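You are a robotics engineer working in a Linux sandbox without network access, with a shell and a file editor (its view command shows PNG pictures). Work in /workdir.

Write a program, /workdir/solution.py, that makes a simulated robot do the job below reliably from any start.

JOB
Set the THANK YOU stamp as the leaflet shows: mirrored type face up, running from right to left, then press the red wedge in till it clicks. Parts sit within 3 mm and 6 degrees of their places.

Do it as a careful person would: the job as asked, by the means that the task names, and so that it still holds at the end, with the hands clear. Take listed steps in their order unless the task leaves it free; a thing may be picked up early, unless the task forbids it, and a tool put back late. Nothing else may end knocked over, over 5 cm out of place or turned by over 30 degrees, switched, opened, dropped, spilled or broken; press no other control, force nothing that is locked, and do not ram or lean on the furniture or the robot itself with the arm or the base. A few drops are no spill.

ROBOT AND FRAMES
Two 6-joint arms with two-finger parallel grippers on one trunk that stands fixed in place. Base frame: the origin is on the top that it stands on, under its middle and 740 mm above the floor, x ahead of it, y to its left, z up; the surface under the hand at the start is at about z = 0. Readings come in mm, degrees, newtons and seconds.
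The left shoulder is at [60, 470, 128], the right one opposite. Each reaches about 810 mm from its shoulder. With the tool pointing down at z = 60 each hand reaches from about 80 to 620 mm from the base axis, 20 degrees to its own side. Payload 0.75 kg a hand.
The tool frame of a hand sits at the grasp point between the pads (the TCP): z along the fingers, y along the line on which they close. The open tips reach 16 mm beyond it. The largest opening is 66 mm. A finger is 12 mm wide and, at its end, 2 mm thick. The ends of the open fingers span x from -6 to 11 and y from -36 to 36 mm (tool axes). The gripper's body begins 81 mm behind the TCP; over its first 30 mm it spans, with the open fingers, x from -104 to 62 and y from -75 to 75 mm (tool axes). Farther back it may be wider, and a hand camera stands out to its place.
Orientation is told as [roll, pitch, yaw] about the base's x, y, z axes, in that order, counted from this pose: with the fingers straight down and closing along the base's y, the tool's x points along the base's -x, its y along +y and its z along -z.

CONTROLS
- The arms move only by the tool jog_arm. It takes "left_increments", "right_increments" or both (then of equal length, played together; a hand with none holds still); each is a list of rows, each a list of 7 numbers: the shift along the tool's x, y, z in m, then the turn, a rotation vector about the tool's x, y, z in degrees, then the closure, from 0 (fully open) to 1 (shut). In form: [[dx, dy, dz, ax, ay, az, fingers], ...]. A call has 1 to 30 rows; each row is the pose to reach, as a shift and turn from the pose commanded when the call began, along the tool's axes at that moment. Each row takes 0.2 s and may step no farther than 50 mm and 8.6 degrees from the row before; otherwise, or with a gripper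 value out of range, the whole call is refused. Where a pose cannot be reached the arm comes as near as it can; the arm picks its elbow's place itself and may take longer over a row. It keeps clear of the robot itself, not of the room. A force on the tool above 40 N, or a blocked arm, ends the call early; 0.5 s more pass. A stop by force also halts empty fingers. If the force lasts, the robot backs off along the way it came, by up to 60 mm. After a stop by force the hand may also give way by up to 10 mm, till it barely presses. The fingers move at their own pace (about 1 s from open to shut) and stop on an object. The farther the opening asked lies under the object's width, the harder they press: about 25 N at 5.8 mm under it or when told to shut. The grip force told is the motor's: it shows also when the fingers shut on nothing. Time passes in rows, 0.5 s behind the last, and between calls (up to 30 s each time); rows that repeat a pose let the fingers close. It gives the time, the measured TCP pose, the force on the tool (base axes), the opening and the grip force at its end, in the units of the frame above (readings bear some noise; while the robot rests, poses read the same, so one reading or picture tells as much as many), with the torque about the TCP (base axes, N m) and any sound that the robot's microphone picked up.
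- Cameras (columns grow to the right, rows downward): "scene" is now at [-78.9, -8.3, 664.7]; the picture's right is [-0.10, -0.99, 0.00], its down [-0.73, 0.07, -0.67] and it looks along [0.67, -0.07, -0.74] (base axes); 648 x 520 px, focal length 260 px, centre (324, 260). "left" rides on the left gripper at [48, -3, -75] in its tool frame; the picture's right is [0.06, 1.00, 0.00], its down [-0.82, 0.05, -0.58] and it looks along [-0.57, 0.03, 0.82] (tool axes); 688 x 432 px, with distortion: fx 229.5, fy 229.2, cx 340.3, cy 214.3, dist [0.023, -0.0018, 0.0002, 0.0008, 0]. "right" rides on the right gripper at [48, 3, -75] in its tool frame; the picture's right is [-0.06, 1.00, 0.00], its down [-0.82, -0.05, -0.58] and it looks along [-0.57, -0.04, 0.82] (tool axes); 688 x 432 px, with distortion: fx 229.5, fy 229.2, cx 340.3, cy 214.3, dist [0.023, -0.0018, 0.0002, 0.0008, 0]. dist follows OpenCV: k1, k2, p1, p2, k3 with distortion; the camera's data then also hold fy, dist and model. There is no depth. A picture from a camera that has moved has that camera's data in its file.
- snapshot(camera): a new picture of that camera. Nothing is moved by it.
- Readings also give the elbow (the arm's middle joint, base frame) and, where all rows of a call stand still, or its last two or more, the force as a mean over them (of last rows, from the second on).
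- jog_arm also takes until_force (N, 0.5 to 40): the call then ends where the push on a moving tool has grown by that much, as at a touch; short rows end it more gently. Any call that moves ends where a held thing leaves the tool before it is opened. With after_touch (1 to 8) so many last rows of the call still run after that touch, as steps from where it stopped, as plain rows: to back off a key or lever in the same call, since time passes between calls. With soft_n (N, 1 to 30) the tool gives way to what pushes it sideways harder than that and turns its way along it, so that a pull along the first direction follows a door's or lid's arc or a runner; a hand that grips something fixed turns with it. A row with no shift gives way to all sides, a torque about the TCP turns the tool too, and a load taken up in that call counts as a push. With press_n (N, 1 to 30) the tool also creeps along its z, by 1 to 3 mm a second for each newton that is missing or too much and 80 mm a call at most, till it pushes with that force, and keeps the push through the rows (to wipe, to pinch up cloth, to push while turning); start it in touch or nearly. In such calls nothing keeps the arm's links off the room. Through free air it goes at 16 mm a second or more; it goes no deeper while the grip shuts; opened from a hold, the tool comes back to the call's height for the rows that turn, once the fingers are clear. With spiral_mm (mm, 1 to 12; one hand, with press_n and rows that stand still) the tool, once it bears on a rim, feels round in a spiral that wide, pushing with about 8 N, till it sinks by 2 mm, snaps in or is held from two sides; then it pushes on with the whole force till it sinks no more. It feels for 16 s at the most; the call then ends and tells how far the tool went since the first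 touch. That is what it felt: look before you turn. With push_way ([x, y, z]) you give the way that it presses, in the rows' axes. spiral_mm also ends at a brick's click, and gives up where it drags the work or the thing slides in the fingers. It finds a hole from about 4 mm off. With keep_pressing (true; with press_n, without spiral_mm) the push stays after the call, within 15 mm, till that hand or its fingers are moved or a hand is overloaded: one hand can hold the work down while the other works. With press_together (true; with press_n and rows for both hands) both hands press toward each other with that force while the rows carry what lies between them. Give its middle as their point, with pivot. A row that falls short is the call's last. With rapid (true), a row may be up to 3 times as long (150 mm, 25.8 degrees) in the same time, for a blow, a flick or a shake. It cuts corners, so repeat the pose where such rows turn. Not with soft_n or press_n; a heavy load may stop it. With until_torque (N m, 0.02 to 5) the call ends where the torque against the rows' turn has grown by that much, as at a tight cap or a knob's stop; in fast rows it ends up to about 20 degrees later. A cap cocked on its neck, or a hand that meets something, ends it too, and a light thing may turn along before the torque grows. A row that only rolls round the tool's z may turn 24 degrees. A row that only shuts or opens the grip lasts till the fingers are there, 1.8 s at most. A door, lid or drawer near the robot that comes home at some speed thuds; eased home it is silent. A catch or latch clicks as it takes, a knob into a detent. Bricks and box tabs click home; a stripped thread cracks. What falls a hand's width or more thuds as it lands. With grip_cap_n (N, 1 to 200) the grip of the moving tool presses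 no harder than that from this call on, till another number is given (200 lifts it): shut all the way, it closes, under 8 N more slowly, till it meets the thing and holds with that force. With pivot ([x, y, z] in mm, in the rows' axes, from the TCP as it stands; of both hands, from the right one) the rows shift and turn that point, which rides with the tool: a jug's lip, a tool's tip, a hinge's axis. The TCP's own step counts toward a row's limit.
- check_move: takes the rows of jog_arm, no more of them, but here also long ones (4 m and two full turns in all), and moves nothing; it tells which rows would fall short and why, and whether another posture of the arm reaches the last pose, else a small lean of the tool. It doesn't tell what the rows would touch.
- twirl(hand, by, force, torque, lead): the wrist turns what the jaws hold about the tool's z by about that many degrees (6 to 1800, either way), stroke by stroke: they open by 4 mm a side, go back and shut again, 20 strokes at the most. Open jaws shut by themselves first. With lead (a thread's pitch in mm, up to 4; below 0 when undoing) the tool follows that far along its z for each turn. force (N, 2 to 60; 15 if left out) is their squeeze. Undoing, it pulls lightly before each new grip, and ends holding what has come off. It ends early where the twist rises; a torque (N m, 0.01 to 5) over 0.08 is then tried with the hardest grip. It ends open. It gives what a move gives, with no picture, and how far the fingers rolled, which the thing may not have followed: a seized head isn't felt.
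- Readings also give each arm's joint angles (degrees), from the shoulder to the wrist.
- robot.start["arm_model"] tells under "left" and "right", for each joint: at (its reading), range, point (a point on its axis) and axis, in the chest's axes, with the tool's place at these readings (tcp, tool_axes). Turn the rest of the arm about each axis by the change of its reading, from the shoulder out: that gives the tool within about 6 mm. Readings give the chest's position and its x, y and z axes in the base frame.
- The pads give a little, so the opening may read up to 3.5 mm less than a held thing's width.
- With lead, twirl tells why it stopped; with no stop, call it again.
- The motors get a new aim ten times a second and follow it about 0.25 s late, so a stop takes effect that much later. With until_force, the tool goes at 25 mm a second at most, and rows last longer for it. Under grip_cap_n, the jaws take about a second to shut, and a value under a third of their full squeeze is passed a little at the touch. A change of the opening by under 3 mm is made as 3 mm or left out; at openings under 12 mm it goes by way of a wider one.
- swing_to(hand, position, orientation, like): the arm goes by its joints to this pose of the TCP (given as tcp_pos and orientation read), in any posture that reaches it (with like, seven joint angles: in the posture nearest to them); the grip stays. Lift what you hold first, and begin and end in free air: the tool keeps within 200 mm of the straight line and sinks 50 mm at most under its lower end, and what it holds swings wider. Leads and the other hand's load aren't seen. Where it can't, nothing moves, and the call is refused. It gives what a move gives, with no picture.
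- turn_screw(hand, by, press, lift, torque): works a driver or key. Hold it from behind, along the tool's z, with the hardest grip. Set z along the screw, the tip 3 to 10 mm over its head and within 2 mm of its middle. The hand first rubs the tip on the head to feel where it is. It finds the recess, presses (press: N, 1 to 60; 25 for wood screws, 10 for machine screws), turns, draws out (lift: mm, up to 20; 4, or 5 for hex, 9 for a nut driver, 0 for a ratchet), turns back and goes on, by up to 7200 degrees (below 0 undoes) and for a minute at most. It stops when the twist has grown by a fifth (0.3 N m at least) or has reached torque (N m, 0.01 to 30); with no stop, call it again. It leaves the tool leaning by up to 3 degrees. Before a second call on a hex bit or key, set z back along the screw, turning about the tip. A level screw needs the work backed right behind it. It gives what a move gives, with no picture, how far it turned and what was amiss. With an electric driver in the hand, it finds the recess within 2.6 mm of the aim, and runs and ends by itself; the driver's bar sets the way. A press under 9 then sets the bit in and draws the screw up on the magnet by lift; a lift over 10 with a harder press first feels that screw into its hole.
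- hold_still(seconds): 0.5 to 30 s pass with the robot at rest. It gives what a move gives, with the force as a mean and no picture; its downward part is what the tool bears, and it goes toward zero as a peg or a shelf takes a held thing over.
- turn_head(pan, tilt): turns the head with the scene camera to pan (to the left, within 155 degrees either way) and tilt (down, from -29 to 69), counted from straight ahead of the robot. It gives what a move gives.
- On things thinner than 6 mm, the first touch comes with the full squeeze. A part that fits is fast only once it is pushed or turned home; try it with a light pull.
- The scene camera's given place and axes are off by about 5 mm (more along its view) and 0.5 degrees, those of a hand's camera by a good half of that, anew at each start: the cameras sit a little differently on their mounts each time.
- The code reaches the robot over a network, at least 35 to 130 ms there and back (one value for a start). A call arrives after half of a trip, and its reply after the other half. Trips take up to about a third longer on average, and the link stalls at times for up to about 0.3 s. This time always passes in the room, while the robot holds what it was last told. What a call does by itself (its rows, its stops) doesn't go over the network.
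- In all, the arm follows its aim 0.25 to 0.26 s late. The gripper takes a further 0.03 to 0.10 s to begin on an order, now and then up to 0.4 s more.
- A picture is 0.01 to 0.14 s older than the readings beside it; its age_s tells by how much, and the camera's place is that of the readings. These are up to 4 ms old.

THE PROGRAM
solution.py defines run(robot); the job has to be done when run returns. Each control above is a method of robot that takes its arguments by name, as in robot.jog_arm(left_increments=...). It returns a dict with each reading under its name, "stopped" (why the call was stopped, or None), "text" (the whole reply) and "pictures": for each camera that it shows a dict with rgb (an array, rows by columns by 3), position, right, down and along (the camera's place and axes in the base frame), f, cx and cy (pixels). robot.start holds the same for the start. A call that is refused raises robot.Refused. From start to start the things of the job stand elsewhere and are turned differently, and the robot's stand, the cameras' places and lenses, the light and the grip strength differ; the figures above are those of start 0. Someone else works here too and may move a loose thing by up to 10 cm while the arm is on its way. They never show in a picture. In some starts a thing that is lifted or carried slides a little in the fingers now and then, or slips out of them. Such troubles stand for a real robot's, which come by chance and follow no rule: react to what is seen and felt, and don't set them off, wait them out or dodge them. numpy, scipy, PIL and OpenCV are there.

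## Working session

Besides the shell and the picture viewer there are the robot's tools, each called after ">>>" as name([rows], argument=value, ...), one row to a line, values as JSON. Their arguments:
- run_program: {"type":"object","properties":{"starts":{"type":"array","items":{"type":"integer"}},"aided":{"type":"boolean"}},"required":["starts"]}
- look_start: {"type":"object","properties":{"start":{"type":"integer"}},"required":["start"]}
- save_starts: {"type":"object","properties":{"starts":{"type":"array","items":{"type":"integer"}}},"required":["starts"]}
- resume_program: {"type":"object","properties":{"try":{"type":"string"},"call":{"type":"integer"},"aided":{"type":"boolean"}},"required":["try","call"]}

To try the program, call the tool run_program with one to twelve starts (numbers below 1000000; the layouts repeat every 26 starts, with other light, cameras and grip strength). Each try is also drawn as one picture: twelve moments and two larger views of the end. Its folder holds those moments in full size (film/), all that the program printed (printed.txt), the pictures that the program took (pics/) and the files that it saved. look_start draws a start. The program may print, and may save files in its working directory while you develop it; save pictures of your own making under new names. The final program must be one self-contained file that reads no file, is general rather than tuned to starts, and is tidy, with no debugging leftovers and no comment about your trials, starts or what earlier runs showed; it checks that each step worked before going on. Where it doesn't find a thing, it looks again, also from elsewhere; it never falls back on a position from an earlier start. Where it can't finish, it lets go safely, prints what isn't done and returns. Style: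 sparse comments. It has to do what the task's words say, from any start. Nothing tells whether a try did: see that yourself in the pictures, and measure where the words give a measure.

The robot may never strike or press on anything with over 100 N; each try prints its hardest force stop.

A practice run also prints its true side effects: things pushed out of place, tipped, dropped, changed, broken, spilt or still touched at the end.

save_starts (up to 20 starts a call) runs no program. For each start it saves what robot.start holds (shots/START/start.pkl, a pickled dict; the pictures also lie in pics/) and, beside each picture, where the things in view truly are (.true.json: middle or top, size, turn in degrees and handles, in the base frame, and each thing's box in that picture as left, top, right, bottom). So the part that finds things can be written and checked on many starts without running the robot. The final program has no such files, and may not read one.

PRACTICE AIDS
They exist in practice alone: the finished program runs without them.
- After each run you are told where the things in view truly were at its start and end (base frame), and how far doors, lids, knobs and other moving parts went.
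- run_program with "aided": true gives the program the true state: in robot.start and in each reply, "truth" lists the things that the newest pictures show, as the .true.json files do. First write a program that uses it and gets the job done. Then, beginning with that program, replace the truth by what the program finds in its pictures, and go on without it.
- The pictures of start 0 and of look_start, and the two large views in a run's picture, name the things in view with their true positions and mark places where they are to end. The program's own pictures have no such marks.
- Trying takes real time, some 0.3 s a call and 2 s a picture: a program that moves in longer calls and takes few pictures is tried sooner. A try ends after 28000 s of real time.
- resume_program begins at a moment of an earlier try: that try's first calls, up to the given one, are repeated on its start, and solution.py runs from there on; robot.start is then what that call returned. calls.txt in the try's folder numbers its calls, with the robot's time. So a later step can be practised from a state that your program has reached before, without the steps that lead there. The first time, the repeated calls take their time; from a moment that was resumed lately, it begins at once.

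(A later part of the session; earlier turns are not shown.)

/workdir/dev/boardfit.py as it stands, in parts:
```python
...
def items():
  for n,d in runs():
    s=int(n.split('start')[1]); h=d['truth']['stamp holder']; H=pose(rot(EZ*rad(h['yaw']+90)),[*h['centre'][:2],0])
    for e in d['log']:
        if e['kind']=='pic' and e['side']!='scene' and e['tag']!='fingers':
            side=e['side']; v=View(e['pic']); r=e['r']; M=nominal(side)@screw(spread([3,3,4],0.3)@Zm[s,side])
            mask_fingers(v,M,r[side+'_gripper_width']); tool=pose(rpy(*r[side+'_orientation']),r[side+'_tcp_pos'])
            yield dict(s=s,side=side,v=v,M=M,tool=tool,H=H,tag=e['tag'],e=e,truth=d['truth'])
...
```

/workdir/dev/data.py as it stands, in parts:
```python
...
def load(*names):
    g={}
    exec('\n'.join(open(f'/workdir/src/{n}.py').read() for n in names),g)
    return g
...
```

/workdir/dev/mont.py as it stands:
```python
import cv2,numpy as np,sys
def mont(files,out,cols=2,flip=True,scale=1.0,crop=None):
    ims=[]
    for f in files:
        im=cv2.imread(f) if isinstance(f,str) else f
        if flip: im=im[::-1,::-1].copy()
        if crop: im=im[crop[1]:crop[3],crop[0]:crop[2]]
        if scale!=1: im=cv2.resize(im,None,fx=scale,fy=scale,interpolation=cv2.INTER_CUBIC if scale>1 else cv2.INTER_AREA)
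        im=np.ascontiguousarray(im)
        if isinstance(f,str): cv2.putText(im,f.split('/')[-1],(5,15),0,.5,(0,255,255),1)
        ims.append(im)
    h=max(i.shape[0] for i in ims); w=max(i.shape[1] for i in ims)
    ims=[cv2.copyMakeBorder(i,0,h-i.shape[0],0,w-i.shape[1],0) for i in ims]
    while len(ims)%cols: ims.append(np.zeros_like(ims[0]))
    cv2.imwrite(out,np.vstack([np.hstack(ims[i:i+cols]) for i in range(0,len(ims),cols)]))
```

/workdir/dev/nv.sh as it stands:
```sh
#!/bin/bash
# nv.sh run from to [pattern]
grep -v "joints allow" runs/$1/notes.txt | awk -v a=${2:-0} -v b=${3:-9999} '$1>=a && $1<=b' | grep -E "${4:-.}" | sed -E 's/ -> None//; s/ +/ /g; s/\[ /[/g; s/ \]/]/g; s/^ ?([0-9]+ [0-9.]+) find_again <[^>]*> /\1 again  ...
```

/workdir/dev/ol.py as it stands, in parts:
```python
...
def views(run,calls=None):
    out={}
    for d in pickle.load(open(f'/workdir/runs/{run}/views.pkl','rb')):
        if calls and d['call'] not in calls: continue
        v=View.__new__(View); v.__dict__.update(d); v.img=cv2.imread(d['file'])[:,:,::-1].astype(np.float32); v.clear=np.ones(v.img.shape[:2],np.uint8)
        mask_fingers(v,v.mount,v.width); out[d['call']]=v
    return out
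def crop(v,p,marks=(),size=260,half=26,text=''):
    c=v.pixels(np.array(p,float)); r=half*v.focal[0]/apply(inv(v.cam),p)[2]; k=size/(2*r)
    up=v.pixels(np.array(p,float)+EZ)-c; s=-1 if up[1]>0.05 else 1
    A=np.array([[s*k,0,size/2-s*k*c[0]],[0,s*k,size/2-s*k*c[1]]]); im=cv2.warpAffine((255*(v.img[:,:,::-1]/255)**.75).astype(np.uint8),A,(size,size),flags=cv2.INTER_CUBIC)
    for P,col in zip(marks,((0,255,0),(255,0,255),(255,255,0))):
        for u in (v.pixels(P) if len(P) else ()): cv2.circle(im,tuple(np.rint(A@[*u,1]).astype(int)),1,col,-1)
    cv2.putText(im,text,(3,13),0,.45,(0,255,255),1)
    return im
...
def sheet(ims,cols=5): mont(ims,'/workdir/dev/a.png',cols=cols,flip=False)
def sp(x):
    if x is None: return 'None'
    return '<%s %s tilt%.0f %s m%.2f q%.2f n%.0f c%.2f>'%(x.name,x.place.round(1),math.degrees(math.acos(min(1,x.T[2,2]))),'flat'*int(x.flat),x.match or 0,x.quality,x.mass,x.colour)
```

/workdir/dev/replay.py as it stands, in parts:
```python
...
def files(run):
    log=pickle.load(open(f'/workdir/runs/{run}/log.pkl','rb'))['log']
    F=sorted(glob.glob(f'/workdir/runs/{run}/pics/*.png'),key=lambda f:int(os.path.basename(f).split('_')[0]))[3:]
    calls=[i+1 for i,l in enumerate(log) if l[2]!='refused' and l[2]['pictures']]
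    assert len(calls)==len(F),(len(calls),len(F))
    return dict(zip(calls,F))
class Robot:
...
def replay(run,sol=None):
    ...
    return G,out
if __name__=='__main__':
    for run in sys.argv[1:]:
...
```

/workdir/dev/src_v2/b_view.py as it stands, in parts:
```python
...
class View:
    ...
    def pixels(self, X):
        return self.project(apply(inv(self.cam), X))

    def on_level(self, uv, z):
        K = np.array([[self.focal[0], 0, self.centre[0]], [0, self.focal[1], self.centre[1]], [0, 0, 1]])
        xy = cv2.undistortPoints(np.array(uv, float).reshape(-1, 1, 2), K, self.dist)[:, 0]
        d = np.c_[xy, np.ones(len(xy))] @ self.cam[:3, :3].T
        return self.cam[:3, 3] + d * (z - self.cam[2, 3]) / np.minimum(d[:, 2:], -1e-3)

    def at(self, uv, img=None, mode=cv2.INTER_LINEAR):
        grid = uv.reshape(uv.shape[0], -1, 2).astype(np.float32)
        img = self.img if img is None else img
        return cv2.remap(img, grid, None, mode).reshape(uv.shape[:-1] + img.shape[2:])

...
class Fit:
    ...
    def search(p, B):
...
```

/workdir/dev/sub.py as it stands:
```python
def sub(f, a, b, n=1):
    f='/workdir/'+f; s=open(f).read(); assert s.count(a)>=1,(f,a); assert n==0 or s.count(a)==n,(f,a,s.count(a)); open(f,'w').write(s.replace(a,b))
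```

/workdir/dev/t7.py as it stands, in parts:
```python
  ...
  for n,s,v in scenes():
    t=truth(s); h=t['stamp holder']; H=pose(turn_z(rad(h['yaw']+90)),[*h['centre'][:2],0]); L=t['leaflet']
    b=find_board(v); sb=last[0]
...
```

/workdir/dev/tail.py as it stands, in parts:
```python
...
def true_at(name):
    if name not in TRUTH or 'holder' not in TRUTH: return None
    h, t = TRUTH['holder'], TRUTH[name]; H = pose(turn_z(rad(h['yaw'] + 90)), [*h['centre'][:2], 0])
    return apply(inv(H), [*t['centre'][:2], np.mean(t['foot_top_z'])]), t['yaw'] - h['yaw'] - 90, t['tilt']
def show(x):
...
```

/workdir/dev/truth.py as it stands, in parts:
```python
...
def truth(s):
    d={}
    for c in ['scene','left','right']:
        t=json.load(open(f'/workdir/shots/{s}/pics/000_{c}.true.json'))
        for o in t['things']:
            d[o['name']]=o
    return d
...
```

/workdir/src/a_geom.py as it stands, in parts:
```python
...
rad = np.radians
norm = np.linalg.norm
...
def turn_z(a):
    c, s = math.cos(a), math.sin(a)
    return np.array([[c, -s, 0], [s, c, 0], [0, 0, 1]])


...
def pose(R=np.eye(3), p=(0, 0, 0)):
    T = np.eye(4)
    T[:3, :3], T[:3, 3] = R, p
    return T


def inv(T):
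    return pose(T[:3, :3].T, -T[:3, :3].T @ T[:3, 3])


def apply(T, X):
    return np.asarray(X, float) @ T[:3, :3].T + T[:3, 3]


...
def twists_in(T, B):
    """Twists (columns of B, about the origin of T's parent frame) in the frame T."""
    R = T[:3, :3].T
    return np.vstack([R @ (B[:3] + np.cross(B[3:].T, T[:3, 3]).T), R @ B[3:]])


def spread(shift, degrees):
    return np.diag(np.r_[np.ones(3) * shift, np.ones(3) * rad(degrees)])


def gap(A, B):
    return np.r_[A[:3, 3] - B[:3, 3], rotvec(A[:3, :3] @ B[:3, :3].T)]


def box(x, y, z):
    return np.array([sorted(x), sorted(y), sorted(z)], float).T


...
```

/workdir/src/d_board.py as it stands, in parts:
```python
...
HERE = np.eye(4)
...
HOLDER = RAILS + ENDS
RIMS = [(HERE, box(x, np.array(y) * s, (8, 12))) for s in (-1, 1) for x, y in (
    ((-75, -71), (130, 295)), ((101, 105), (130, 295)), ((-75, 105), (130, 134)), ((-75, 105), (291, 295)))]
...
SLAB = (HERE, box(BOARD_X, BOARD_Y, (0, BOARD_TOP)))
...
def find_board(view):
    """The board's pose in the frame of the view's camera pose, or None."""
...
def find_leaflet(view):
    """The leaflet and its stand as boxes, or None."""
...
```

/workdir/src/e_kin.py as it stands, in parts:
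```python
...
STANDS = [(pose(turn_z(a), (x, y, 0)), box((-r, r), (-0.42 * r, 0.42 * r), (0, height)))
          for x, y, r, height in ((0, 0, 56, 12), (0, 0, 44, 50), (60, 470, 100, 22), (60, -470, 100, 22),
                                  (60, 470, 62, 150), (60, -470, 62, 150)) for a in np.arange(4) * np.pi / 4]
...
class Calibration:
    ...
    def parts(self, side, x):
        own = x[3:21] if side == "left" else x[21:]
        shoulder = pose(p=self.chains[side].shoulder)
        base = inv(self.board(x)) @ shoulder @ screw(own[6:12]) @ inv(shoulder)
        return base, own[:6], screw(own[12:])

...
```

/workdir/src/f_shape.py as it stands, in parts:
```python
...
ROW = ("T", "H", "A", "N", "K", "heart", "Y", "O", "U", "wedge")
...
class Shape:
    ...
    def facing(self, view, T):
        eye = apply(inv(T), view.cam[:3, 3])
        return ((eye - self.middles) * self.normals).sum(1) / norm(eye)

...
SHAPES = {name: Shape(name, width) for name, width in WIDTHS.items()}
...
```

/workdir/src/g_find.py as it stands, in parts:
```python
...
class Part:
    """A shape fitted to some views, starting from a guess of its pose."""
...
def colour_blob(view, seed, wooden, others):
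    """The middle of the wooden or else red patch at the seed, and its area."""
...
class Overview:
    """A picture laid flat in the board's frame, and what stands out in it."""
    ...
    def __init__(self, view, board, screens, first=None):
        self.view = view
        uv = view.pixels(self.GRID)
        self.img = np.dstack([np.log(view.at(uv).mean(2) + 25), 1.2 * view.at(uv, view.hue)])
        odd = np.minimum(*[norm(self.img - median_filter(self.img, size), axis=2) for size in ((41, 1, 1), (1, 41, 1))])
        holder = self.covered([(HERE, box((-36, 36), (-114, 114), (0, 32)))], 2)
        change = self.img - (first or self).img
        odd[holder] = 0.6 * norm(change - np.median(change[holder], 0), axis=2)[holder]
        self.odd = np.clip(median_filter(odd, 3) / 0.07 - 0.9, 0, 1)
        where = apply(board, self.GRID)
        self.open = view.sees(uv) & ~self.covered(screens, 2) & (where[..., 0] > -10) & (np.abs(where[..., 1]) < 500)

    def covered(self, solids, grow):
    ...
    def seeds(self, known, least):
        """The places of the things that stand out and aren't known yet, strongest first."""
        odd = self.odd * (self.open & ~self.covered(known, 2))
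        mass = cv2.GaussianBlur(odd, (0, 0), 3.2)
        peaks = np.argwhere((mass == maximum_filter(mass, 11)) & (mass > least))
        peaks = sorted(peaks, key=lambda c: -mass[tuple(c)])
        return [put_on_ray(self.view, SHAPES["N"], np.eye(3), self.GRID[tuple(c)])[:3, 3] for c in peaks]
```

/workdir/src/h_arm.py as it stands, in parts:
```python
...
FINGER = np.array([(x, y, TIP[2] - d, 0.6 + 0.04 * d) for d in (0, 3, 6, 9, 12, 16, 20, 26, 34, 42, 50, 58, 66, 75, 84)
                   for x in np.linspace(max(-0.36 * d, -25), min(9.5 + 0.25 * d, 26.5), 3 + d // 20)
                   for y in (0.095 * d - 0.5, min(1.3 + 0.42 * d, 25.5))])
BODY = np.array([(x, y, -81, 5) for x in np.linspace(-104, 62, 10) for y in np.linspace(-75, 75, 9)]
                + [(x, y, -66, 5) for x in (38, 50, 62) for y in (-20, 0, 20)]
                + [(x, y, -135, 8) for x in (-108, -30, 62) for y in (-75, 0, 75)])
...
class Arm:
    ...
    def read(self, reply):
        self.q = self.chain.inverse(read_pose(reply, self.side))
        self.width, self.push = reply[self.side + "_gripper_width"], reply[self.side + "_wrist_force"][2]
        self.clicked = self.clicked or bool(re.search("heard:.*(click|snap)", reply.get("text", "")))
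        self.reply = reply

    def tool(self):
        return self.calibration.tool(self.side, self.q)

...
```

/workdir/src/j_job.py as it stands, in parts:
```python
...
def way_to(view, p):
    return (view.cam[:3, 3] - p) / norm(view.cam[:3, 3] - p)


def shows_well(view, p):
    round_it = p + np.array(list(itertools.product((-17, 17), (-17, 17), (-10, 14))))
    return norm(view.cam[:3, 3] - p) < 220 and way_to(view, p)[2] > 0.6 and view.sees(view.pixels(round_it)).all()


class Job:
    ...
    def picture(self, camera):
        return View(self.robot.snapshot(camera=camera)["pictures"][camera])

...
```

```bash
cd /workdir && python - <<'EOF'
import pickle,re,collections
d=pickle.load(open('runs/017_start3/guard.pkl','rb'))
print(len(d)); seen=set()
for r in d:
    k=re.sub(r'[-\d.]+','N',r[-1])
    if k not in seen and len(seen)<7: seen.add(k); print(r[:5],r[-1][:400].replace('\n',' | '))
G=collections.defaultdict(dict)
for s,az,lean,x,y,t in d:
    m=re.search(r'row 2[^;]*; short by ([\d.]+) mm',t); m1=re.search(r'row 1',t)
    G[az,lean][x,y]='  X' if m1 else '%3.0f'%(15+float(m[1])) if m else '  .' if 'body' not in t else '  ?'
keys=list(G)
for ks in (keys[:4],keys[4:]):
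    print('   ',*['%-30s'%str(k) for k in ks])
    for x in range(290,0,-30): print('%3d'%x,*[''.join(G[k].get((x,y),'   ') for y in range(470,200,-30))+' | ' for k in ks])
EOF
```

```text
507
('left', 152, 0, 20, 230) every row is in reach
('left', 152, 0, 20, 290) left hand would fall short: row 2 (row 2: the arm would meet the robot's body; short by 4.0 mm and 0.0 degrees; no clear posture reaches the last pose from here; it does with the tool turned by [7.0, 13.0, 0.0] degrees about the base axes)
('left', 152, 0, 20, 350) left hand would fall short: row 2 (row 2: the arm would meet the robot's body; short by 93.0 mm and 0.0 degrees; no clear posture reaches the last pose from here)
('left', 152, 0, 20, 410) left hand would fall short: row 1, 2 (row 1: the arm would meet the robot's body; short by 39.0 mm and 0.0 degrees; no clear posture reaches the last pose from here)
('left', -90, 0, 20, 260) left hand would fall short: row 1, 2 (row 1: joint 6 at its end (1 is at the shoulder); short by 24.0 mm and 10.0 degrees; another posture of the arm reaches the last pose)
('left', -90, 0, 20, 320) left hand would fall short: row 1, 2 (row 1: joint 6 at its end (1 is at the shoulder); short by 25.0 mm and 11.0 degrees; no clear posture reaches the last pose from here; it does with the tool turned by [0.0, -15.0, 0.0] degrees about the base axes)
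('left', -90, 0, 20, 380) left hand would fall short: row 1, 2 (row 1: joint 6 at its end (1 is at the shoulder); short by 28.0 mm and 13.0 degrees; no clear posture reaches the last pose from here)
    (152, 0)                       (0, 0)                         (-90, 0)                       (-143, 40)                    
290   .  .  .  .  .  .  .  .  . |          .  .  .  .  .  .  . |    .  .  .  .  .  .  .  .  . |    .  .  .  .  .  .  .  .  . | 
260   .  .  .  .  .  .  .  .  . |          .  .  .  .  .  .  . |    .  .  .  .  .  .  .  .  . |   42 35 36  .  .  .  .  .  . | 
230   .  .  .  .  .  .  .  .  . |       .  .  .  .  .  .  .  . |   49 28 36  .  .  .  .  .  . |   75 71 70 40  .  .  .  .  . | 
200  81 45  .  .  .  .  .  .  . |      27 21  .  .  .  .  .  . |  104101 92 65  .  .  .  .  . |     118 93 85 36  .  .  .  . | 
170 105102 47 40  .  .  .  .  . |     104102 86 59  .  .  .  . |  104104101100 43  .  .  .  . |       X126105 75  .  .  .  . | 
140 131105105102 78  .  .  .  . |     104104102102 48  .  .  . |    X  X110101 53  .  .  .  . |       X  X105105  .  .  .  . | 
110    133126104104 50  .  .  . |       X  X108102 58  .  .  . |       X132106 77 19  .  .  . |       X  X  X108  .  .  .  . | 
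 80         X124109 57  .  .  . |          X129108 78  .  .  . |          X106                |          X  X109 59  .  .  . | 
 50         X131108 85  .  .  . |          X131108 95  .  .  . |                              |              109  .  .  .  . | 
 20         X118108 88 19  .  . |          X123108 92  .  .  . |          X  X  X  X  X  X    |                   .  .  .  . | 
    (90, 0)                        (0, 30)                        (-90, 35)                     
290   .  .  .  .  .  .  .  .  . |             .  .  .  .  .  . |    .  .  .  .  .  .  .  .  . | 
260   .  .  .  .  .  .  .  .  . |             .  .  .  .  .  . |    .  .  .  .  .  .  .  .  . | 
230  39  .  .  .  .  .  .  .  . |             .  .  .  .  .  . |   43 31  .  .  .  .  .  .  . | 
200 105103102 66  .  .  .  .  . |             .  .  .  .  .  . |  106104 99  .  .  .  .  .  . | 
170 105105103103 43  .  .  .  . |        103 99  .  .  .  .  . |  118106104102  .  .  .  .  . | 
140   X  X119103 50  .  .  .  . |        106105103  .  .  .  . |    X  X112104  .  .          | 
110      X  X109 86  .  .  .  . |          X120104 51  .  .  . |    X  X                      | 
 80         X109108 20  .  .  . |          X  X110 68  .  .  . |                              | 
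 50         X109 79 20  .  .  . |       X  X  X110 97  .  .  . |                              | 
 20         X109106 20  .  .  . |          X  X110 98 28  .  . |    X                         | 
```

```bash
cd /workdir && W=150 dev/nv.sh 016_start8 0 75 'examine' | sed -E 's/yaw.*\|//'; cd dev; export OMP_NUM_THREADS=1; sed -i 's/    G\[.run.\](Robot(run))/    G["LIMIT"]["time"]=float(os.environ.get("T",9999)); G["run"](Robot(run))/' replay.py; (T=145 python replay.py 016_start8 | tail -1 &  python replay.py 016_start3 | tail -1; wait)
```

```text
 14 22.8 examine [13.1 -270.6 20.5] -> <wedge [16.2 -271.7 15.]  err [0.2 0.3 0.] yaw135 tilt90> (1.7s)
 16 26.7 examine [-51.5 -253.3 20.5] -> <H [-46.8 -256.1 20.5]  err [0.2 -0.1 0.] yaw-101 tilt0> 
 18 30.7 examine [-68.8 -278.1 20.5] (0.8s)
 20 34.5 examine [13.1 -193.7 20.5] -> <U [13.1 -197.4 20.5]  err [0.1 -0.4 -0.] yaw3 tilt0> 
 20 34.5 examine [50.3 -208.6 20.5] -> <L [55.1 -213.1 20.5]  err [0.1 -0.1 -0.] yaw-87 tilt0> 
 20 34.5 examine [61.7 -326.7 12.5] -> <A [61.7 -326.5 12.5]  err [0.7 -0.5 -0.] yaw-104 tilt0> 
 22 37.5 examine [-53.9 -139.1 20.5] -> <K [-53. -146.2 20.5]  err [0. -0.2 0.] yaw-74 tilt0> 
 33 61.6 examine [18. 141.4 20.5] (1.0s)
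 35 65.2 examine [-31.6 183.6 20.5] -> <N [-30. 179.4 20.5]  err [-0. 0.4 0.] yaw87 tilt0> 
 35 65.2 examine [-21.7 213.4 20.5] -> <E [-24.8 213.6 20.5]  err [0.2 0.6 0.] yaw-95 tilt0> 
 35 65.2 examine [5.6 260.5 20.5] -> <heart [6.8 260.7 20.5]  err [-0.2 0.7 0.] yaw168 tilt0> 
 37 68.9 examine [102. 321.9 12.5] -> <T [111.1 330.9 12.5]  err [0.1 0.9 0.] yaw-48 tilt0> 
 41 76.2 examine [132.1 379.7 12.5] (1.0s)
 41 76.2 examine [144.7 259. 12.5] -> <O [144.9 261.2 12.5]  err [-0.1 0.2 0.] yaw83 tilt0> 
 75 142.1 examine [7.9 -53.9 32.5] (4.6s)
016_start3 24
016_start8 24
```

```bash
cd /workdir/dev && export OMP_NUM_THREADS=1 && cat > guard.py <<'EOF'
from ol import *
import re
from scipy.optimize import minimize, least_squares
d=pickle.load(open('../runs/017_start3/guard.pkl','rb'))
D=[]
for s,az,lean,x,y,t in d:
    if 'row 1' in t or 'joint' in t: continue
    m=re.search(r'short by ([\d.]+) mm',t); D.append((az,lean,x,y,15+float(m[1]) if m else None))
def pts(T,op):
    f=FINGER+[0,op/2,0,0]; return apply(T,np.vstack([f,f*[1,-1,1,1],BODY])[:,:3])
ang=np.arange(8)*np.pi/4; N=np.c_[np.cos(ang),np.sin(ang)]
for op in (33,66):
  for n in (4,8):
    PP=np.array([pts(pose(facing(az,lean),(x,y,z or 15)),op) for az,lean,x,y,z in D])-[60,470,0]; hit=np.array([z is not None for *_,z in D])
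    def res(p):
        a=p[0]+np.arange(n)*2*np.pi/n; N=np.c_[np.cos(a),np.sin(a)]
        side=(PP[...,:2]@N.T-p[4:]).max(2); top=PP[...,2]-p[1]
        d1=np.hypot(np.maximum(side,0),np.maximum(top,0))+np.minimum(np.maximum(side,top),0)
        d2=np.maximum(norm(PP[...,:2],axis=2)-p[2],PP[...,2]-p[3])
        dist=np.minimum(d1,d2).min(1)
        return np.where(hit,dist,np.minimum(dist,0))
    best=min((least_squares(res,np.r_[a,88,75,190,[115]*n],loss='soft_l1',f_scale=2) for a in (0,.4,.78)[:2+(n==4)]),key=lambda r:r.cost)
    r=res(best.x); print(op,n,'cost %.0f'%best.cost,np.degrees(best.x[0]).round(),best.x[1:],np.percentile(r[hit],[0,5,25,50,75,95,100]),np.sort(r[~hit])[:6])
EOF
python guard.py; python - <<'EOF'
import pickle
d=pickle.load(open('/workdir/runs/017_start3/log.pkl','rb'))['start']
print([k for k in d]); print(d['arm_model']['left'] if 'arm_model' in d else '')
EOF
```

```text
33 4 cost 373 -186.0 [ 522.1   24.5  174.5  107.7  104.8  508.8 -104.1] [-7.8 -0.3 -0.3 -0.1  0.4  5.9 51.5] [-0.3 -0.3 -0.3 -0.3 -0.3 -0.3]
33 8 cost 23 31.0 [ 312.8  -34.5  129.9  175.2  342.9 -106.9  915.2  126.7  139.9  107.5  532.4] [-0.3 -0.3 -0.2 -0.1  0.1  1.1  4.8] [-0.3 -0.3 -0.3 -0.3 -0.3 -0.3]
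66 4 cost 793 17.0 [ 88.5  46.8 142.2  87.1 115.   65.5 102.3] [-24.1  -8.2  -2.1   0.5   2.9   8.9  12.9] [-10.  -10.   -7.8  -7.5  -7.5  -7.5]
66 8 cost 686 19.0 [ 88.4  46.8 141.9 103.5 133.1 110.2 110.6 115.  113.9 104.2 110. ] [-29.1  -8.   -1.7   0.    3.    6.2  13. ] [-9.9 -9.9 -7.8 -7.4 -7.4 -7.4]
['stopped', 'text', 'time', 'left_tcp_pos', 'left_orientation', 'left_wrist_force', 'left_wrist_torque', 'left_gripper_width', 'left_finger_force', 'left_joint angles', 'left_elbow', 'right_tcp_pos', 'right_orientation', 'right_wrist_force', 'right_wrist_torque', 'right_gripper_width', 'right_finger_force', 'right_joint angles', 'right_elbow', 'chest position', 'chest axes', 'head pan, tilt', 'truth', 'pictures', 'arm_model']
{'at': [53.32, 23.14, 0.0, 59.05, -0.01, 98.72, 52.94], 'range': [[-175.0, 175.0], [-104.0, 70.0], [0.0, 0.0], [2.0, 178.0], [-175.0, 175.0], [-105.0, 126.0], [-175.0, 175.0]], 'point': [[60.0, 470.0, -48.0], [60.0, 470.0, 0.0], [60.0, 470.0, 0.0], [163.1, 331.5, 252.5], [281.5, 172.6, 279.7], [340.7, 93.2, 293.3], [339.7, 94.5, 188.5]], 'axis': [[0.0, 0.0, -1.0], [0.802, 0.5974, 0.0], [0.0, 0.0, 0.0], [0.802, 0.5974, 0.0], [-0.5918, 0.7945, -0.1359], [0.802, 0.5974, 0.0002], [0.0093, -0.0129, 0.9999]], 'slides': [False, False, False, False, False, False, False], 'tcp': [338.9, 95.8, 93.5], 'tool_axes': [[-0.9999, 0.0057, 0.0086], [0.0058, 0.9999, 0.0129], [-0.0086, 0.0129, -0.9999]]}
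```

```bash
cd /workdir/dev && export OMP_NUM_THREADS=1 && python - <<'EOF'
s=open('guard.py').read()
s=s[:s.index('for op in')]+'''
for op in (0,33,66):
    PP=np.array([pts(pose(facing(az,lean),(x,y,z or 15)),op) for az,lean,x,y,z in D])-[60,470,0]; hit=np.array([z is not None for *_,z in D])
    def res(p):
        side=norm(PP[...,:2]-p[4:6],axis=2)-p[0]; top=PP[...,2]-p[1]
        d1=np.hypot(np.maximum(side,0),np.maximum(top,0))+np.minimum(np.maximum(side,top),0)
        d2=np.maximum(norm(PP[...,:2],axis=2)-p[2],PP[...,2]-p[3])
        dist=np.minimum(d1,d2).min(1)
        return np.where(hit,dist,np.minimum(dist,0))
    best=least_squares(res,[120,88,60,180,0,0],loss='soft_l1',f_scale=2,bounds=([90,70,30,100,-30,-30],[170,100,100,260,30,30]))
    r=res(best.x); print(op,'cost %.0f'%best.cost,best.x,np.percentile(r[hit],[0,5,25,50,75,95,100]),np.sort(r[~hit])[:8])
    if op==33:
        for k in np.argsort(-abs(r))[:16]: print(D[k],r[k].round(1))
'''
exec(s)
EOF
```

```text
0 cost 2080 [148.2  88.7  63.  169.6  -6.7  29.9] [-35.6 -24.7  -2.7   0.8   5.2  13.4  19.4] [-32.2 -24.  -21.1 -19.6  -8.9  -8.3  -7.7  -7.7]
33 cost 1192 [129.   88.2  48.1 157.   -1.2   8.5] [-31.  -14.5  -2.2   0.8   3.8   7.4  13.2] [-22.  -15.6  -9.7  -9.1  -7.2  -7.2  -7.2  -7.2]
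(-143, 40, 260, 440, 35.0) -31.0
(-143, 40, 260, 410, 36.0) -26.2
(-143, 40, 260, 470, 42.0) -24.0
(-90, 0, 140, 350, 53.0) -23.0
(-143, 40, 290, 470, None) -22.0
(-143, 40, 230, 380, 40.0) -20.0
(-143, 40, 230, 470, 75.0) -18.4
(152, 0, 170, 410, 47.0) -16.0
(-143, 40, 290, 440, None) -15.6
(-143, 40, 200, 440, 118.0) -14.4
(0, 30, 110, 380, 120.0) 13.2
(90, 0, 50, 350, 79.0) -12.6
(0, 0, 200, 410, 21.0) -11.9
(152, 0, 20, 290, 19.0) 11.8
(0, 0, 200, 440, 27.0) -11.3
(-90, 35, 170, 470, 118.0) 11.2
66 cost 717 [118.2  88.1  46.7 142.   -4.    7.3] [-30.5  -8.   -2.   -0.1   3.    6.   13.3] [-9.5 -9.5 -7.7 -7.1 -7.1 -7.1 -7.1 -7.1]
```

```bash
cd /workdir/dev && export OMP_NUM_THREADS=1 && grep -h "out of reach" ../runs/016*/notes.txt | cut -c1-150; cat > t15.py <<'EOF'
from ol import *
import sys
ims=[]
for run,seed,a,b in eval(sys.argv[1]):
    seed=np.array(seed,float)
    V=views(run); prev=[c for c in V if c<a and shows_well(V[c],seed)]
    for c in sorted(prev,key=lambda c:norm(V[c].cam[:3,3]-seed))[:1]+[c for c in V if a<=c<=b and shows_well(V[c],seed)]:
        v=V[c]; others=[(T,SHAPES[n].box) for n,T in v.parts.items() if n in SHAPES]
        A=[colour_blob(v,seed,w,others+HOLDER+RIMS)[1] for w in (1,0)]
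        ims.append(crop(v,seed,[seed[None]],size=210,half=40,text=f'{run[4:]} {c} w{A[0]:.0f} r{A[1]:.0f}'))
sheet(ims,6)
EOF
python t15.py "[('016_start8',(7.9,-53.9,32.5),62,75),('016_start8',(132.1,379.7,12.5),38,41),('016_start8',(18,141.4,20.5),23,33),('016_start3',(117.1,243.9,12.5),25,34),('016_start3',(97.4,280.5,20.5),39,44),('016_start3',(-94.1,198.6,12.5),47,54)]"
```

```text
241 403.1 TEXT jog_arm None ["right hand out of reach, approached as far as the arm can: row 1 (row 1: the arm would meet the robot's body; short by 4
 59 129.8 TEXT jog_arm None ["left hand out of reach, approached as far as the arm can: row 1 (row 1: the arm would meet the robot's body; short by 4.
```

View /workdir/dev/a.png

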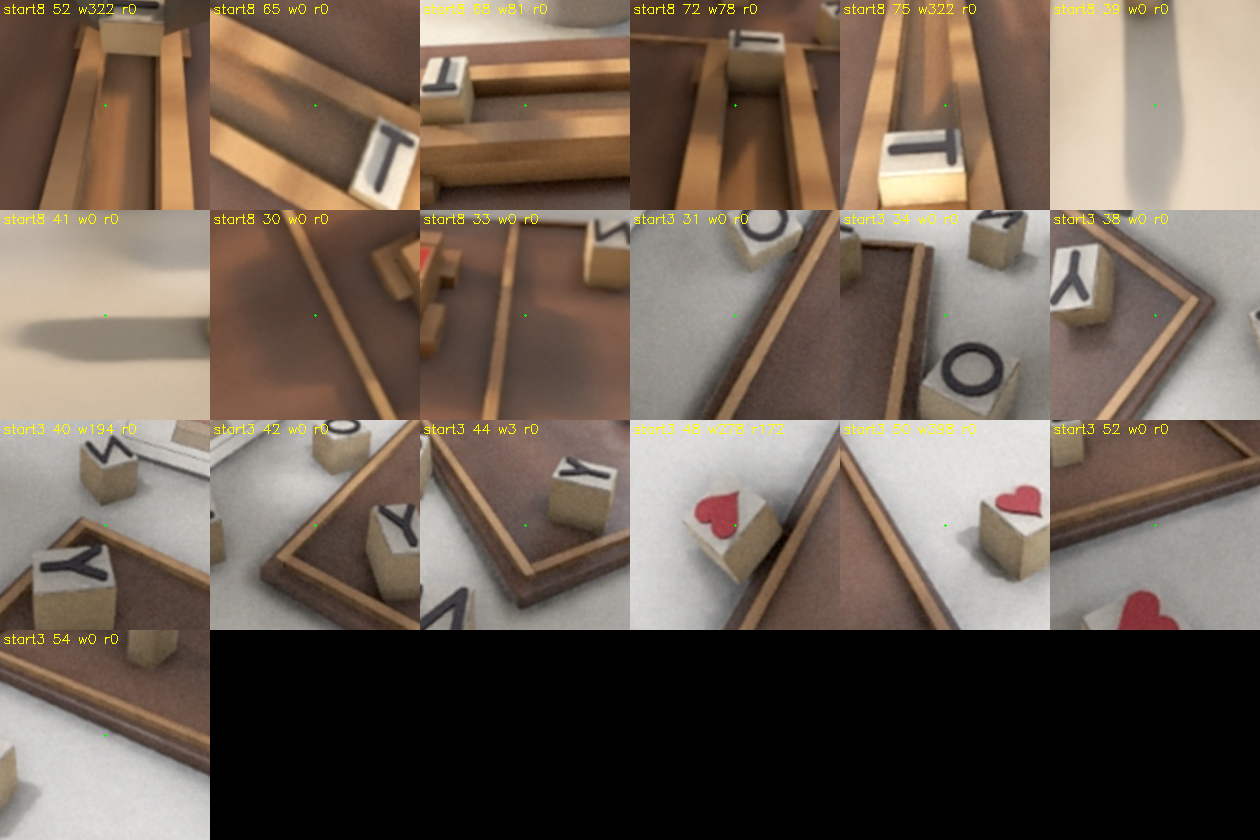

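```bash
cd /workdir/dev && export OMP_NUM_THREADS=1 && cat > t16.py <<'EOF'
from ol import *
import sys,replay
def scene(run):
    R=replay.Robot(run); i=next(i for i,l in enumerate(R.log) if l[0]=='snapshot' and l[1]['camera']=='scene')
    r=R.log[i][2]; v=View({**r['pictures']['scene'],'rgb':cv2.imread(R.files[i+1])[:,:,::-1]})
    board=find_board(v); v.cam=inv(board)@v.cam
    tr={t['name'].replace('letter ','').replace(' block','').replace('locking ',''):t for t in R.start['truth']+r['truth']}
    h=tr['stamp holder']; H=pose(turn_z(rad(h['yaw']+90)),[*h['centre'][:2],0])
    P={n:apply(inv(H),[*t['centre'][:2],np.mean(t['foot_top_z'])]) for n,t in tr.items() if len(n)==1 or n in('heart','wedge')}
    return v,board,P
if __name__=='__main__':
  ims=[]
  for run in sys.argv[1:]:
    v,board,P=scene(run); back=inv(board)
    o=Overview(v,board,find_leaflet(v)+[(back@T,c) for T,c in STANDS])
    mass=cv2.GaussianBlur(o.odd*o.open,(0,0),3.2); out=[]
    for n,p in P.items():
        c=((v.on_level(v.pixels(p),16)[0]-o.GRID[0,0])/o.STEP)[:2].astype(int); out.append((mass[c[0]-3:c[0]+4,c[1]-3:c[1]+4].max(),n))
    known=[(pose(p=p),box((-14,14),(-14,14),(-12,12))) for p in P.values()]
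    print(run,' '.join('%s%.2f'%(n,m) for m,n in sorted(out)[:4]),'false',[len(o.seeds(known,t)) for t in (.45,.3,.2)])
    im=np.hstack([v.at(v.pixels(o.GRID)),np.dstack([255*o.odd*o.open]*3)])[::-1,::-1,::-1].astype(np.uint8)[30:190]; ims.append(cv2.resize(im,None,fx=1.6,fy=1.6))
  cv2.imwrite('a.png',np.vstack(ims[:4]))
EOF
python t16.py 016_start8 016_start3 016_start22 016_start0 016_start1 016_start7 016_start9 016_start20 013_start13 013_start14 010_start4
```

```text
016_start8 y0.40 a0.46 t0.65 o0.80 false [3, 6, 12]
016_start3 o0.44 a0.55 heart0.66 t0.71 false [2, 3, 6]
016_start22 a0.58 k0.63 n0.66 heart0.69 false [0, 1, 5]
016_start0 n0.36 o0.36 t0.47 h0.66 false [1, 2, 9]
016_start1 t0.71 y0.72 k0.74 o0.75 false [1, 3, 4]
016_start7 y0.29 k0.53 o0.55 t0.57 false [0, 0, 2]
016_start9 h0.56 u0.62 o0.63 heart0.71 false [2, 2, 8]
016_start20 y0.61 a0.62 n0.69 heart0.70 false [0, 2, 4]
013_start13 y0.59 n0.72 a0.76 h0.77 false [0, 7, 18]
013_start14 h0.52 u0.56 heart0.59 a0.63 false [1, 5, 7]
010_start4 y0.17 heart0.56 n0.63 o0.74 false [1, 2, 7]
```

View /workdir/dev/a.png

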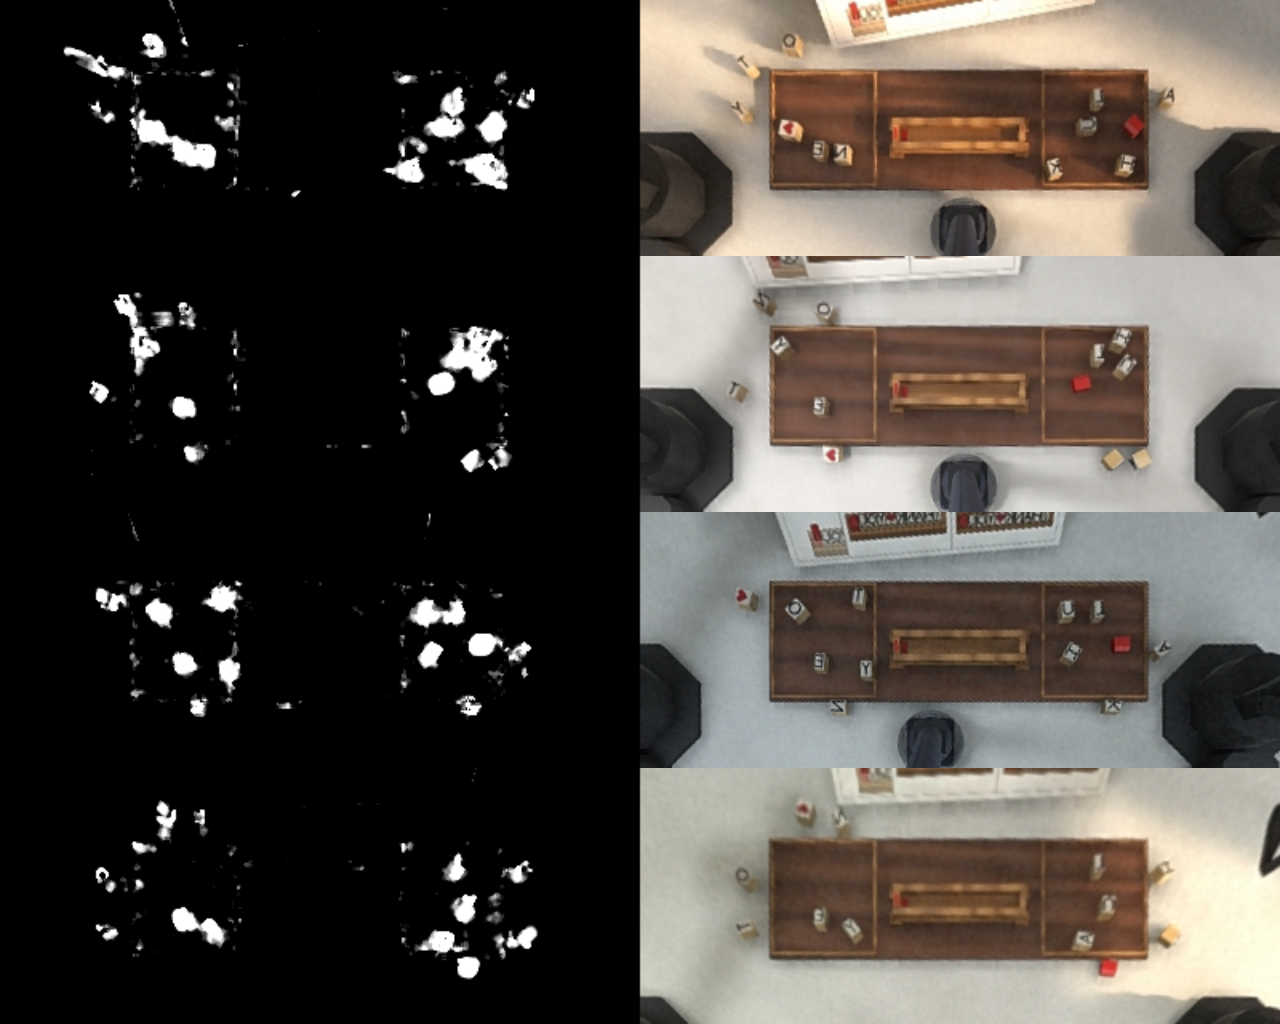

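```bash
cd /workdir/dev && export OMP_NUM_THREADS=1 && cat > t17.py <<'EOF'
from t16 import *
ims=[]
for run,n in (('010_start4','y'),('016_start7','y'),('016_start0','n'),('016_start0','o'),('016_start8','y')):
    v,board,P=scene(run); back=inv(board); L=find_leaflet(v)
    o=Overview(v,board,L+[(back@T,c) for T,c in STANDS]); p=P[n]
    c=((v.on_level(v.pixels(p),16)[0]-o.GRID[0,0])/o.STEP)[:2].astype(int); sl=np.s_[c[0]-24:c[0]+24,c[1]-24:c[1]+24]
    rgb=v.at(v.pixels(o.GRID))[sl][::-1,::-1,::-1]; odd=np.dstack([255*o.odd,255*o.odd,255*np.maximum(o.odd,.5*~o.open)])[sl][::-1,::-1]
    h=np.dstack([np.clip(128+600*o.img[...,1],0,255)]*3)[sl][::-1,::-1]
    ims.append(cv2.resize(np.vstack([rgb,odd,h]).astype(np.uint8),None,fx=5,fy=5,interpolation=cv2.INTER_NEAREST))
cv2.imwrite('a.png',np.hstack(ims))
EOF
python t17.py
```

```text
(no output)
```

View /workdir/dev/a.png

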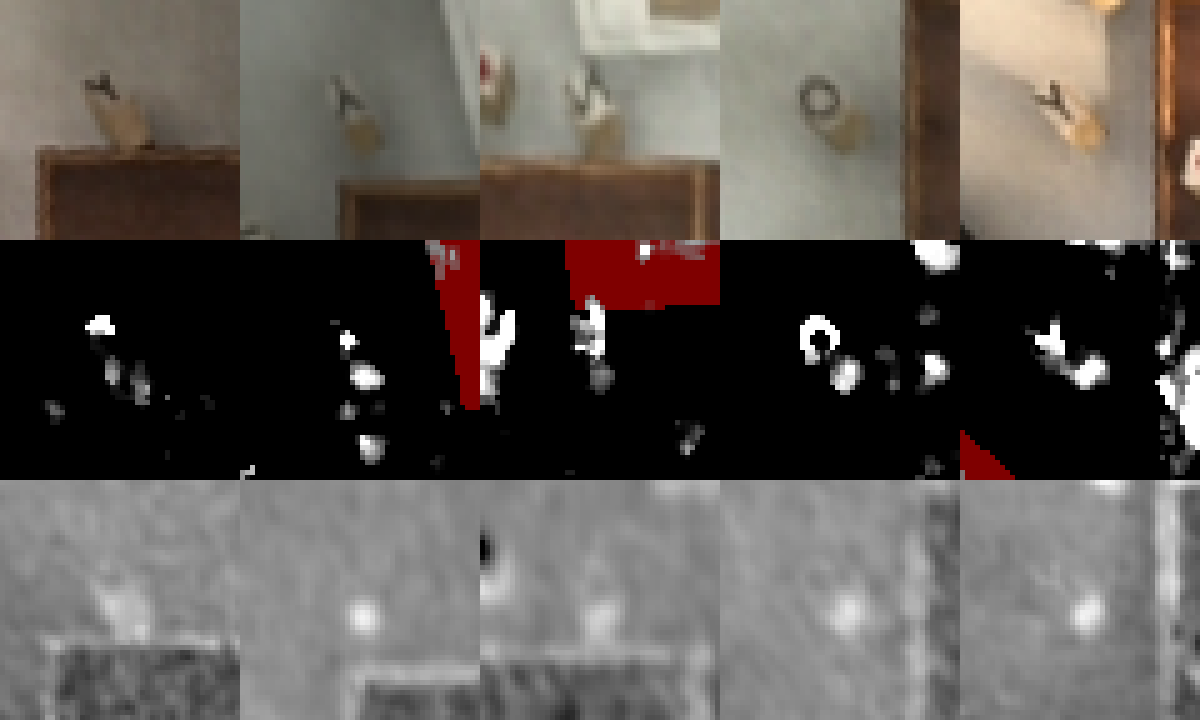

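```bash
cd /workdir/dev && export OMP_NUM_THREADS=1 && python - <<'EOF'
from sub import sub
sub('src/g_find.py','''        holder = self.covered([(HERE, box((-36, 36)''','''        table = ~self.covered([SLAB, *RIMS], 1)
        hue = np.where(table, self.img[..., 1], np.median(self.img[table, 1]))
        odd = np.maximum(odd * ~self.covered(RIMS, 0), 2 * (hue - median_filter(hue, 17)))
        holder = self.covered([(HERE, box((-36, 36)''')
EOF
python t16.py 016_start8 016_start3 016_start22 016_start0 016_start1 016_start7 016_start9 016_start20 013_start13 013_start14 010_start4
```

```text
016_start8 y0.58 a0.64 t0.75 o0.83 false [2, 4, 6]
016_start3 o0.68 t0.71 heart0.72 y0.81 false [2, 2, 5]
016_start22 a0.63 k0.68 n0.70 heart0.76 false [0, 0, 2]
016_start0 n0.54 o0.57 t0.57 heart0.74 false [0, 2, 6]
016_start1 y0.74 o0.76 k0.78 t0.81 false [1, 2, 3]
016_start7 y0.47 k0.61 t0.61 o0.71 false [0, 0, 2]
016_start9 o0.69 h0.70 heart0.76 u0.77 false [2, 2, 4]
016_start20 a0.68 n0.70 heart0.72 y0.78 false [0, 1, 3]
013_start13 y0.74 h0.78 t0.80 u0.80 false [0, 3, 6]
013_start14 u0.62 h0.64 heart0.65 a0.68 false [1, 2, 4]
010_start4 y0.55 heart0.67 n0.69 o0.75 false [0, 0, 3]
```

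```bash
cd /workdir && W=220 dev/nv.sh 016_start7 86 116 'plan|see_load|grip|MISHAP|again|travel' | head -24; for r in 0 7 9 20 22; do echo "== $r"; W=120 dev/nv.sh 016_start$r 0 999 'TEXT|press |plan' | sed -E 's/plan .* -> <(.)[a-z]* \(.([A-Za-z ]+).*cost([0-9.]+) open([0-9]+) (.).*/\2:\1\5\3/; s/^[0-9]+ [0-9.]+ //' | tr '\n' ' '; echo; done
```

```text
 87 130.2 plan [0.9 313.5 12.5] az86 lean0 -> <left ('N', 'left', 1, 63) cost2.3 open36 FINAL [0. -28.6 32.5] az90 lean0> 
 88 135.5 travel [2.2 332.7 73.] az-94 lean12 36.0 miss [1.3 -0.4 1.2]  F[0.5, 0.2, 3.2] 
89 135.5 again view[4. 302. 159.] -> <N [0.9 313.4 12.5] yaw86 tilt0 flat m0.94 q0.59 n2 | err [-0.1 0.4 0.] yaw-94 tilt0> 
 93 140.5 grip 0 23.0 
 94 144.9 travel [0. -13.7 81.1] az-90 lean12 miss [-3. -0.3 -1.6]  F[0.0, 3.2, 1.3] 
 95 144.9 see_load True [1.9 0. -3.7 -0.1 0.3 -0.1] err [-0.1 -0.8 3.4]
 95 144.9 MISHAP set_in_row the part sits badly in the fingers
 97 146.2 see_load True [0. -0. -0.2 -0.1 -0.1 0.] err [-0.2 -0.8 3.3]
 98 149.0 travel [-54. 11.8 51.9] az-90 lean12 miss [0.7 1.1 -0.9]  F[0.7, -1.7, 2.6] 
 99 149.0 see_load True [-0.1 -0. 0.4 -0.1 0.1 -0.1] err [-0.2 0.1 2.8]
102 152.7 grip 31.0 30.9 
104 154.1 again view[-51. -21. 158.] -> <N [-52.5 -1.3 20.5] yaw90 tilt0 flat m0.95 q0.64 n1 | err [0.5 0.7 0.] yaw-90 tilt0> 
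106 158.8 plan [-52.5 -1.3 20.5] az90 lean0 -> <right ('N', 'right', 1, 32) cost0.7 open36 FINAL [0. -28.6 32.5] az90 lean0> 
107 163.6 travel [-52.6 5.2 83.5] az-90 lean0 36.0 miss [-0.1 0.1 -0.6]  F[0.2, 2.1, 3.0] 
108 163.6 again view[-53. -43. 159.] -> <N [-52.5 -1.4 20.5] yaw90 tilt0 flat m0.94 q0.61 n2 | err [0.5 0.6 0.] yaw-90 tilt0> 
112 168.5 grip 0 23.0 
113 171.3 travel [0. -17.5 84.] az-90 lean0 miss [2.5 -0.1 -0.6]  F[0.0, 1.3, 4.0] 
114 171.3 see_load True [0.9 -0. -2.4 -0.2 -0.2 0.3] err [0.5 -0.4 1.8]
116 172.7 see_load True [-0.1 -0.2 0.1 0.6 -0.2 0.2] err [0.7 -0.2 2.7]
== 0
 35 64.5 T:la4.8  49 88.7 T:rF0.7  69 120.6 H:rF1.7  87 144.1 A:rF1.3 N:lF2.9 K:ra38.7 K:ra13.7 K:rF1.0 heart:lF2.4 Y:lF1.6 O:lF1.3 U:rF3.7 wedge:ra38.7 wedge:ra14.7 wedge:lF1.7 TEXT jog_arm None ['heard: snap'] press True  
== 7
 33 57.2 T:lF5.7  51 83.9 H:rF0.6  69 106.9 A:rF0.6  87 130.2 N:lF2.3 N:rF0.7 K:rF1.6 heart:lF1.3 Y:lF2.5 O:lF1.2 U:rF2.2 wedge:ra38.7 wedge:ra15.6 wedge:lF2.3 TEXT jog_arm None ['heard: snap'] press True  
== 9
 39 71.8 T:lF2.2  59 103.8 H:rF0.7  80 132.4 A:rF1.4 N:lF0.7 K:ra13.8 K:rF0.6 heart:lF1.4 Y:lF1.5 O:lF0.9 U:rF3.1 wedge:la15.9 wedge:lF2.0 TEXT jog_arm None ['heard: snap'] press True  
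== 20
 34 65.1 T:lF1.3  52 90.8 H:rF1.4  70 116.6 A:rF1.7  91 147.8 N:lF0.6 K:rF4.1 heart:lF0.7 Y:lF1.6 O:lF1.5 U:ra4.8 U:lF0.7 wedge:ra15.2 wedge:lF1.3 TEXT jog_arm None ['heard: snap'] press True  
== 22
 34 60.5 T:rF3.9  54 90.5 H:rF0.6  75 118.7 A:rF3.4  96 150.2 N:lF2.0 K:rF1.0 heart:lF1.1 Y:lF1.0 O:lF0.8 U:rF0.9 wedge:ra16.0 wedge:rF1.6 TEXT jog_arm None ['heard: snap'] press True  
```

```bash
cd /workdir/dev && export OMP_NUM_THREADS=1 && (for r in 0 7 9; do python replay.py 016_start$r | tail -1; done & for r in 20 22 1; do python replay.py 016_start$r | tail -1; done; wait) >/dev/null; cat > t18.py <<'EOF'
from ol import *
import sys
rows=[]
for run in sys.argv[1:]:
    last=None
    for c,v in views(run).items():
        first=v.load and last is None; last=v.load
        if not first: continue
        n,held=v.load; shape=SHAPES[n]; tool=v.cam@inv(v.mount); t=v.truth[n][0]
        B=twists_in(pose(held[:3,:3]),spread([2.5,0.5,2.5],[1.2,6,1.2]))
        p=Part(shape,[v],Part(shape,[v],tool@held,B,[],20).T,0.7*B,[])
        R=tool[:3,:3]; ray=-way_to(v,p.place); perp=np.cross(R[:,1],ray)
        e0=(tool@held)[:3,3]-t; e1=p.place-t
        rows.append((n,e0@ray,e0@perp,e1@ray,e1@perp,e0@R[:,0],e0@R[:,2],np.degrees(gap(p.T,tool@held)[3:]@R[:,1])))
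        if norm(e0)>2.5 or norm(e1)>3: print(run,c,n,np.array(rows[-1][1:]),sp(p))
for n in ROW:
    a=np.array([r[1:] for r in rows if r[0]==n]); print('%6s'%n,len(a),a.mean(0),a.std(0))
a=np.array([r[1:] for r in rows]); print(a.mean(0),a.std(0))
EOF
python t18.py 016_start{0,7,9,20,22,1} 013_start{14,13}
```

```text
016_start0 116 N [-0.1 -0.5 -3.  -0.6 -0.4 -0.3  0.4] <N [ -1.1 -25.1  66.6] tilt0  m0.91 q0.68 n67 c1.00>
016_start0 248 U [-2.4 -0.6 -1.1 -0.3  0.5 -2.5 -0.1] <U [-1.1 74.2 61.6] tilt0  m0.84 q0.47 n41 c1.00>
016_start7 95 N [ 0.8 -0.2 -3.4  0.1 -0.5  0.6  0.3] <N [ -3.2 -25.8  67.8] tilt0  m0.89 q0.66 n67 c1.00>
016_start7 290 wedge [2.2 2.2 1.  0.9 1.1 3.  0.2] <wedge [ 0.6 84.6 65.2] tilt0  m0.00 q0.55 n16 c1.00>
016_start9 49 T [-2.8 -1.5 -1.6  0.7 -0.2 -3.2  0.9] <T [ -1.9 -78.5  58.4] tilt1  m0.76 q0.61 n39 c1.00>
016_start9 89 A [-2.7 -0.2 -1.   0.7  0.8 -2.5 -1.7] <A [  1.  -45.   63.1] tilt2  m0.90 q0.60 n53 c1.00>
016_start20 208 U [ 2.8  0.1  1.6 -0.3 -1.1  2.6  0.8] <U [-0.5 71.3 68.1] tilt1  m0.88 q0.48 n43 c1.00>
016_start20 228 wedge [-0.8  2.4 -0.4  0.7  2.5  0.2 -4.1] <wedge [-56.  -44.5  40.4] tilt4  m0.00 q0.37 n13 c0.98>
016_start22 83 A [ 0.9 -0.5  2.7 -1.  -0.9  0.5  1.1] <A [  0.2 -44.2  63.6] tilt1  m0.80 q0.59 n46 c1.00>
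016_start22 127 K [-2.9  0.2 -2.   0.8  1.4 -2.5 -2.3] <K [-0.8 -6.5 64. ] tilt2  m0.89 q0.55 n48 c1.00>
013_start14 259 U [-2.5 -1.7  0.4 -0.4 -0.6 -3.  -3.5] <U [-0.5 73.6 64.9] tilt4  m0.90 q0.49 n42 c1.00>
     T 11 [ 0.3 -0.2 -0.8 -0.1 -0.3  0.2  0.4] [1.  0.8 1.1 0.3 0.7 1.1 0.5]
     H 8 [-0.1  0.9 -2.1  0.3  0.8  0.3 -0.3] [0.6 0.5 0.5 0.5 0.6 0.4 0.4]
     A 8 [-0.2  0.2  0.2 -0.   0.3 -0.1 -0. ] [1.1 0.9 1.2 0.7 0.9 1.  0.9]
     N 10 [ 0.3 -0.5 -1.8 -0.5 -0.6  0.1 -0.1] [0.7 0.3 0.8 0.4 0.3 0.7 0.6]
     K 11 [ 0.1 -0.2 -0.6 -0.2 -0.2 -0.  -0.4] [1.2 0.9 0.9 0.6 0.9 1.1 1.2]
 heart 8 [ 0.1 -0.2 -0.3 -0.2 -0.2  0.1  0.8] [0.8 0.7 0.5 0.5 0.6 0.9 0.5]
     Y 7 [ 0.8 -0.2  0.1 -0.5 -0.5  0.6  0.5] [0.5 0.7 0.5 0.2 0.7 0.4 0.6]
     O 8 [ 0.2  0.1 -0.8 -0.1  0.   0.2 -0. ] [0.7 0.7 0.5 0.4 0.8 0.6 0.6]
     U 8 [-0.5  0.   0.3  0.   0.2 -0.4 -0.1] [1.6 0.9 0.8 0.3 0.8 1.6 1.4]
 wedge 14 [0.2 0.4 0.1 0.3 0.3 0.3 0.1] [1.1 0.9 0.8 0.5 0.8 1.1 2.7]
[ 0.1  0.  -0.6 -0.1 -0.   0.1  0.1] [1.  0.8 1.1 0.5 0.8 1.  1.3]
```

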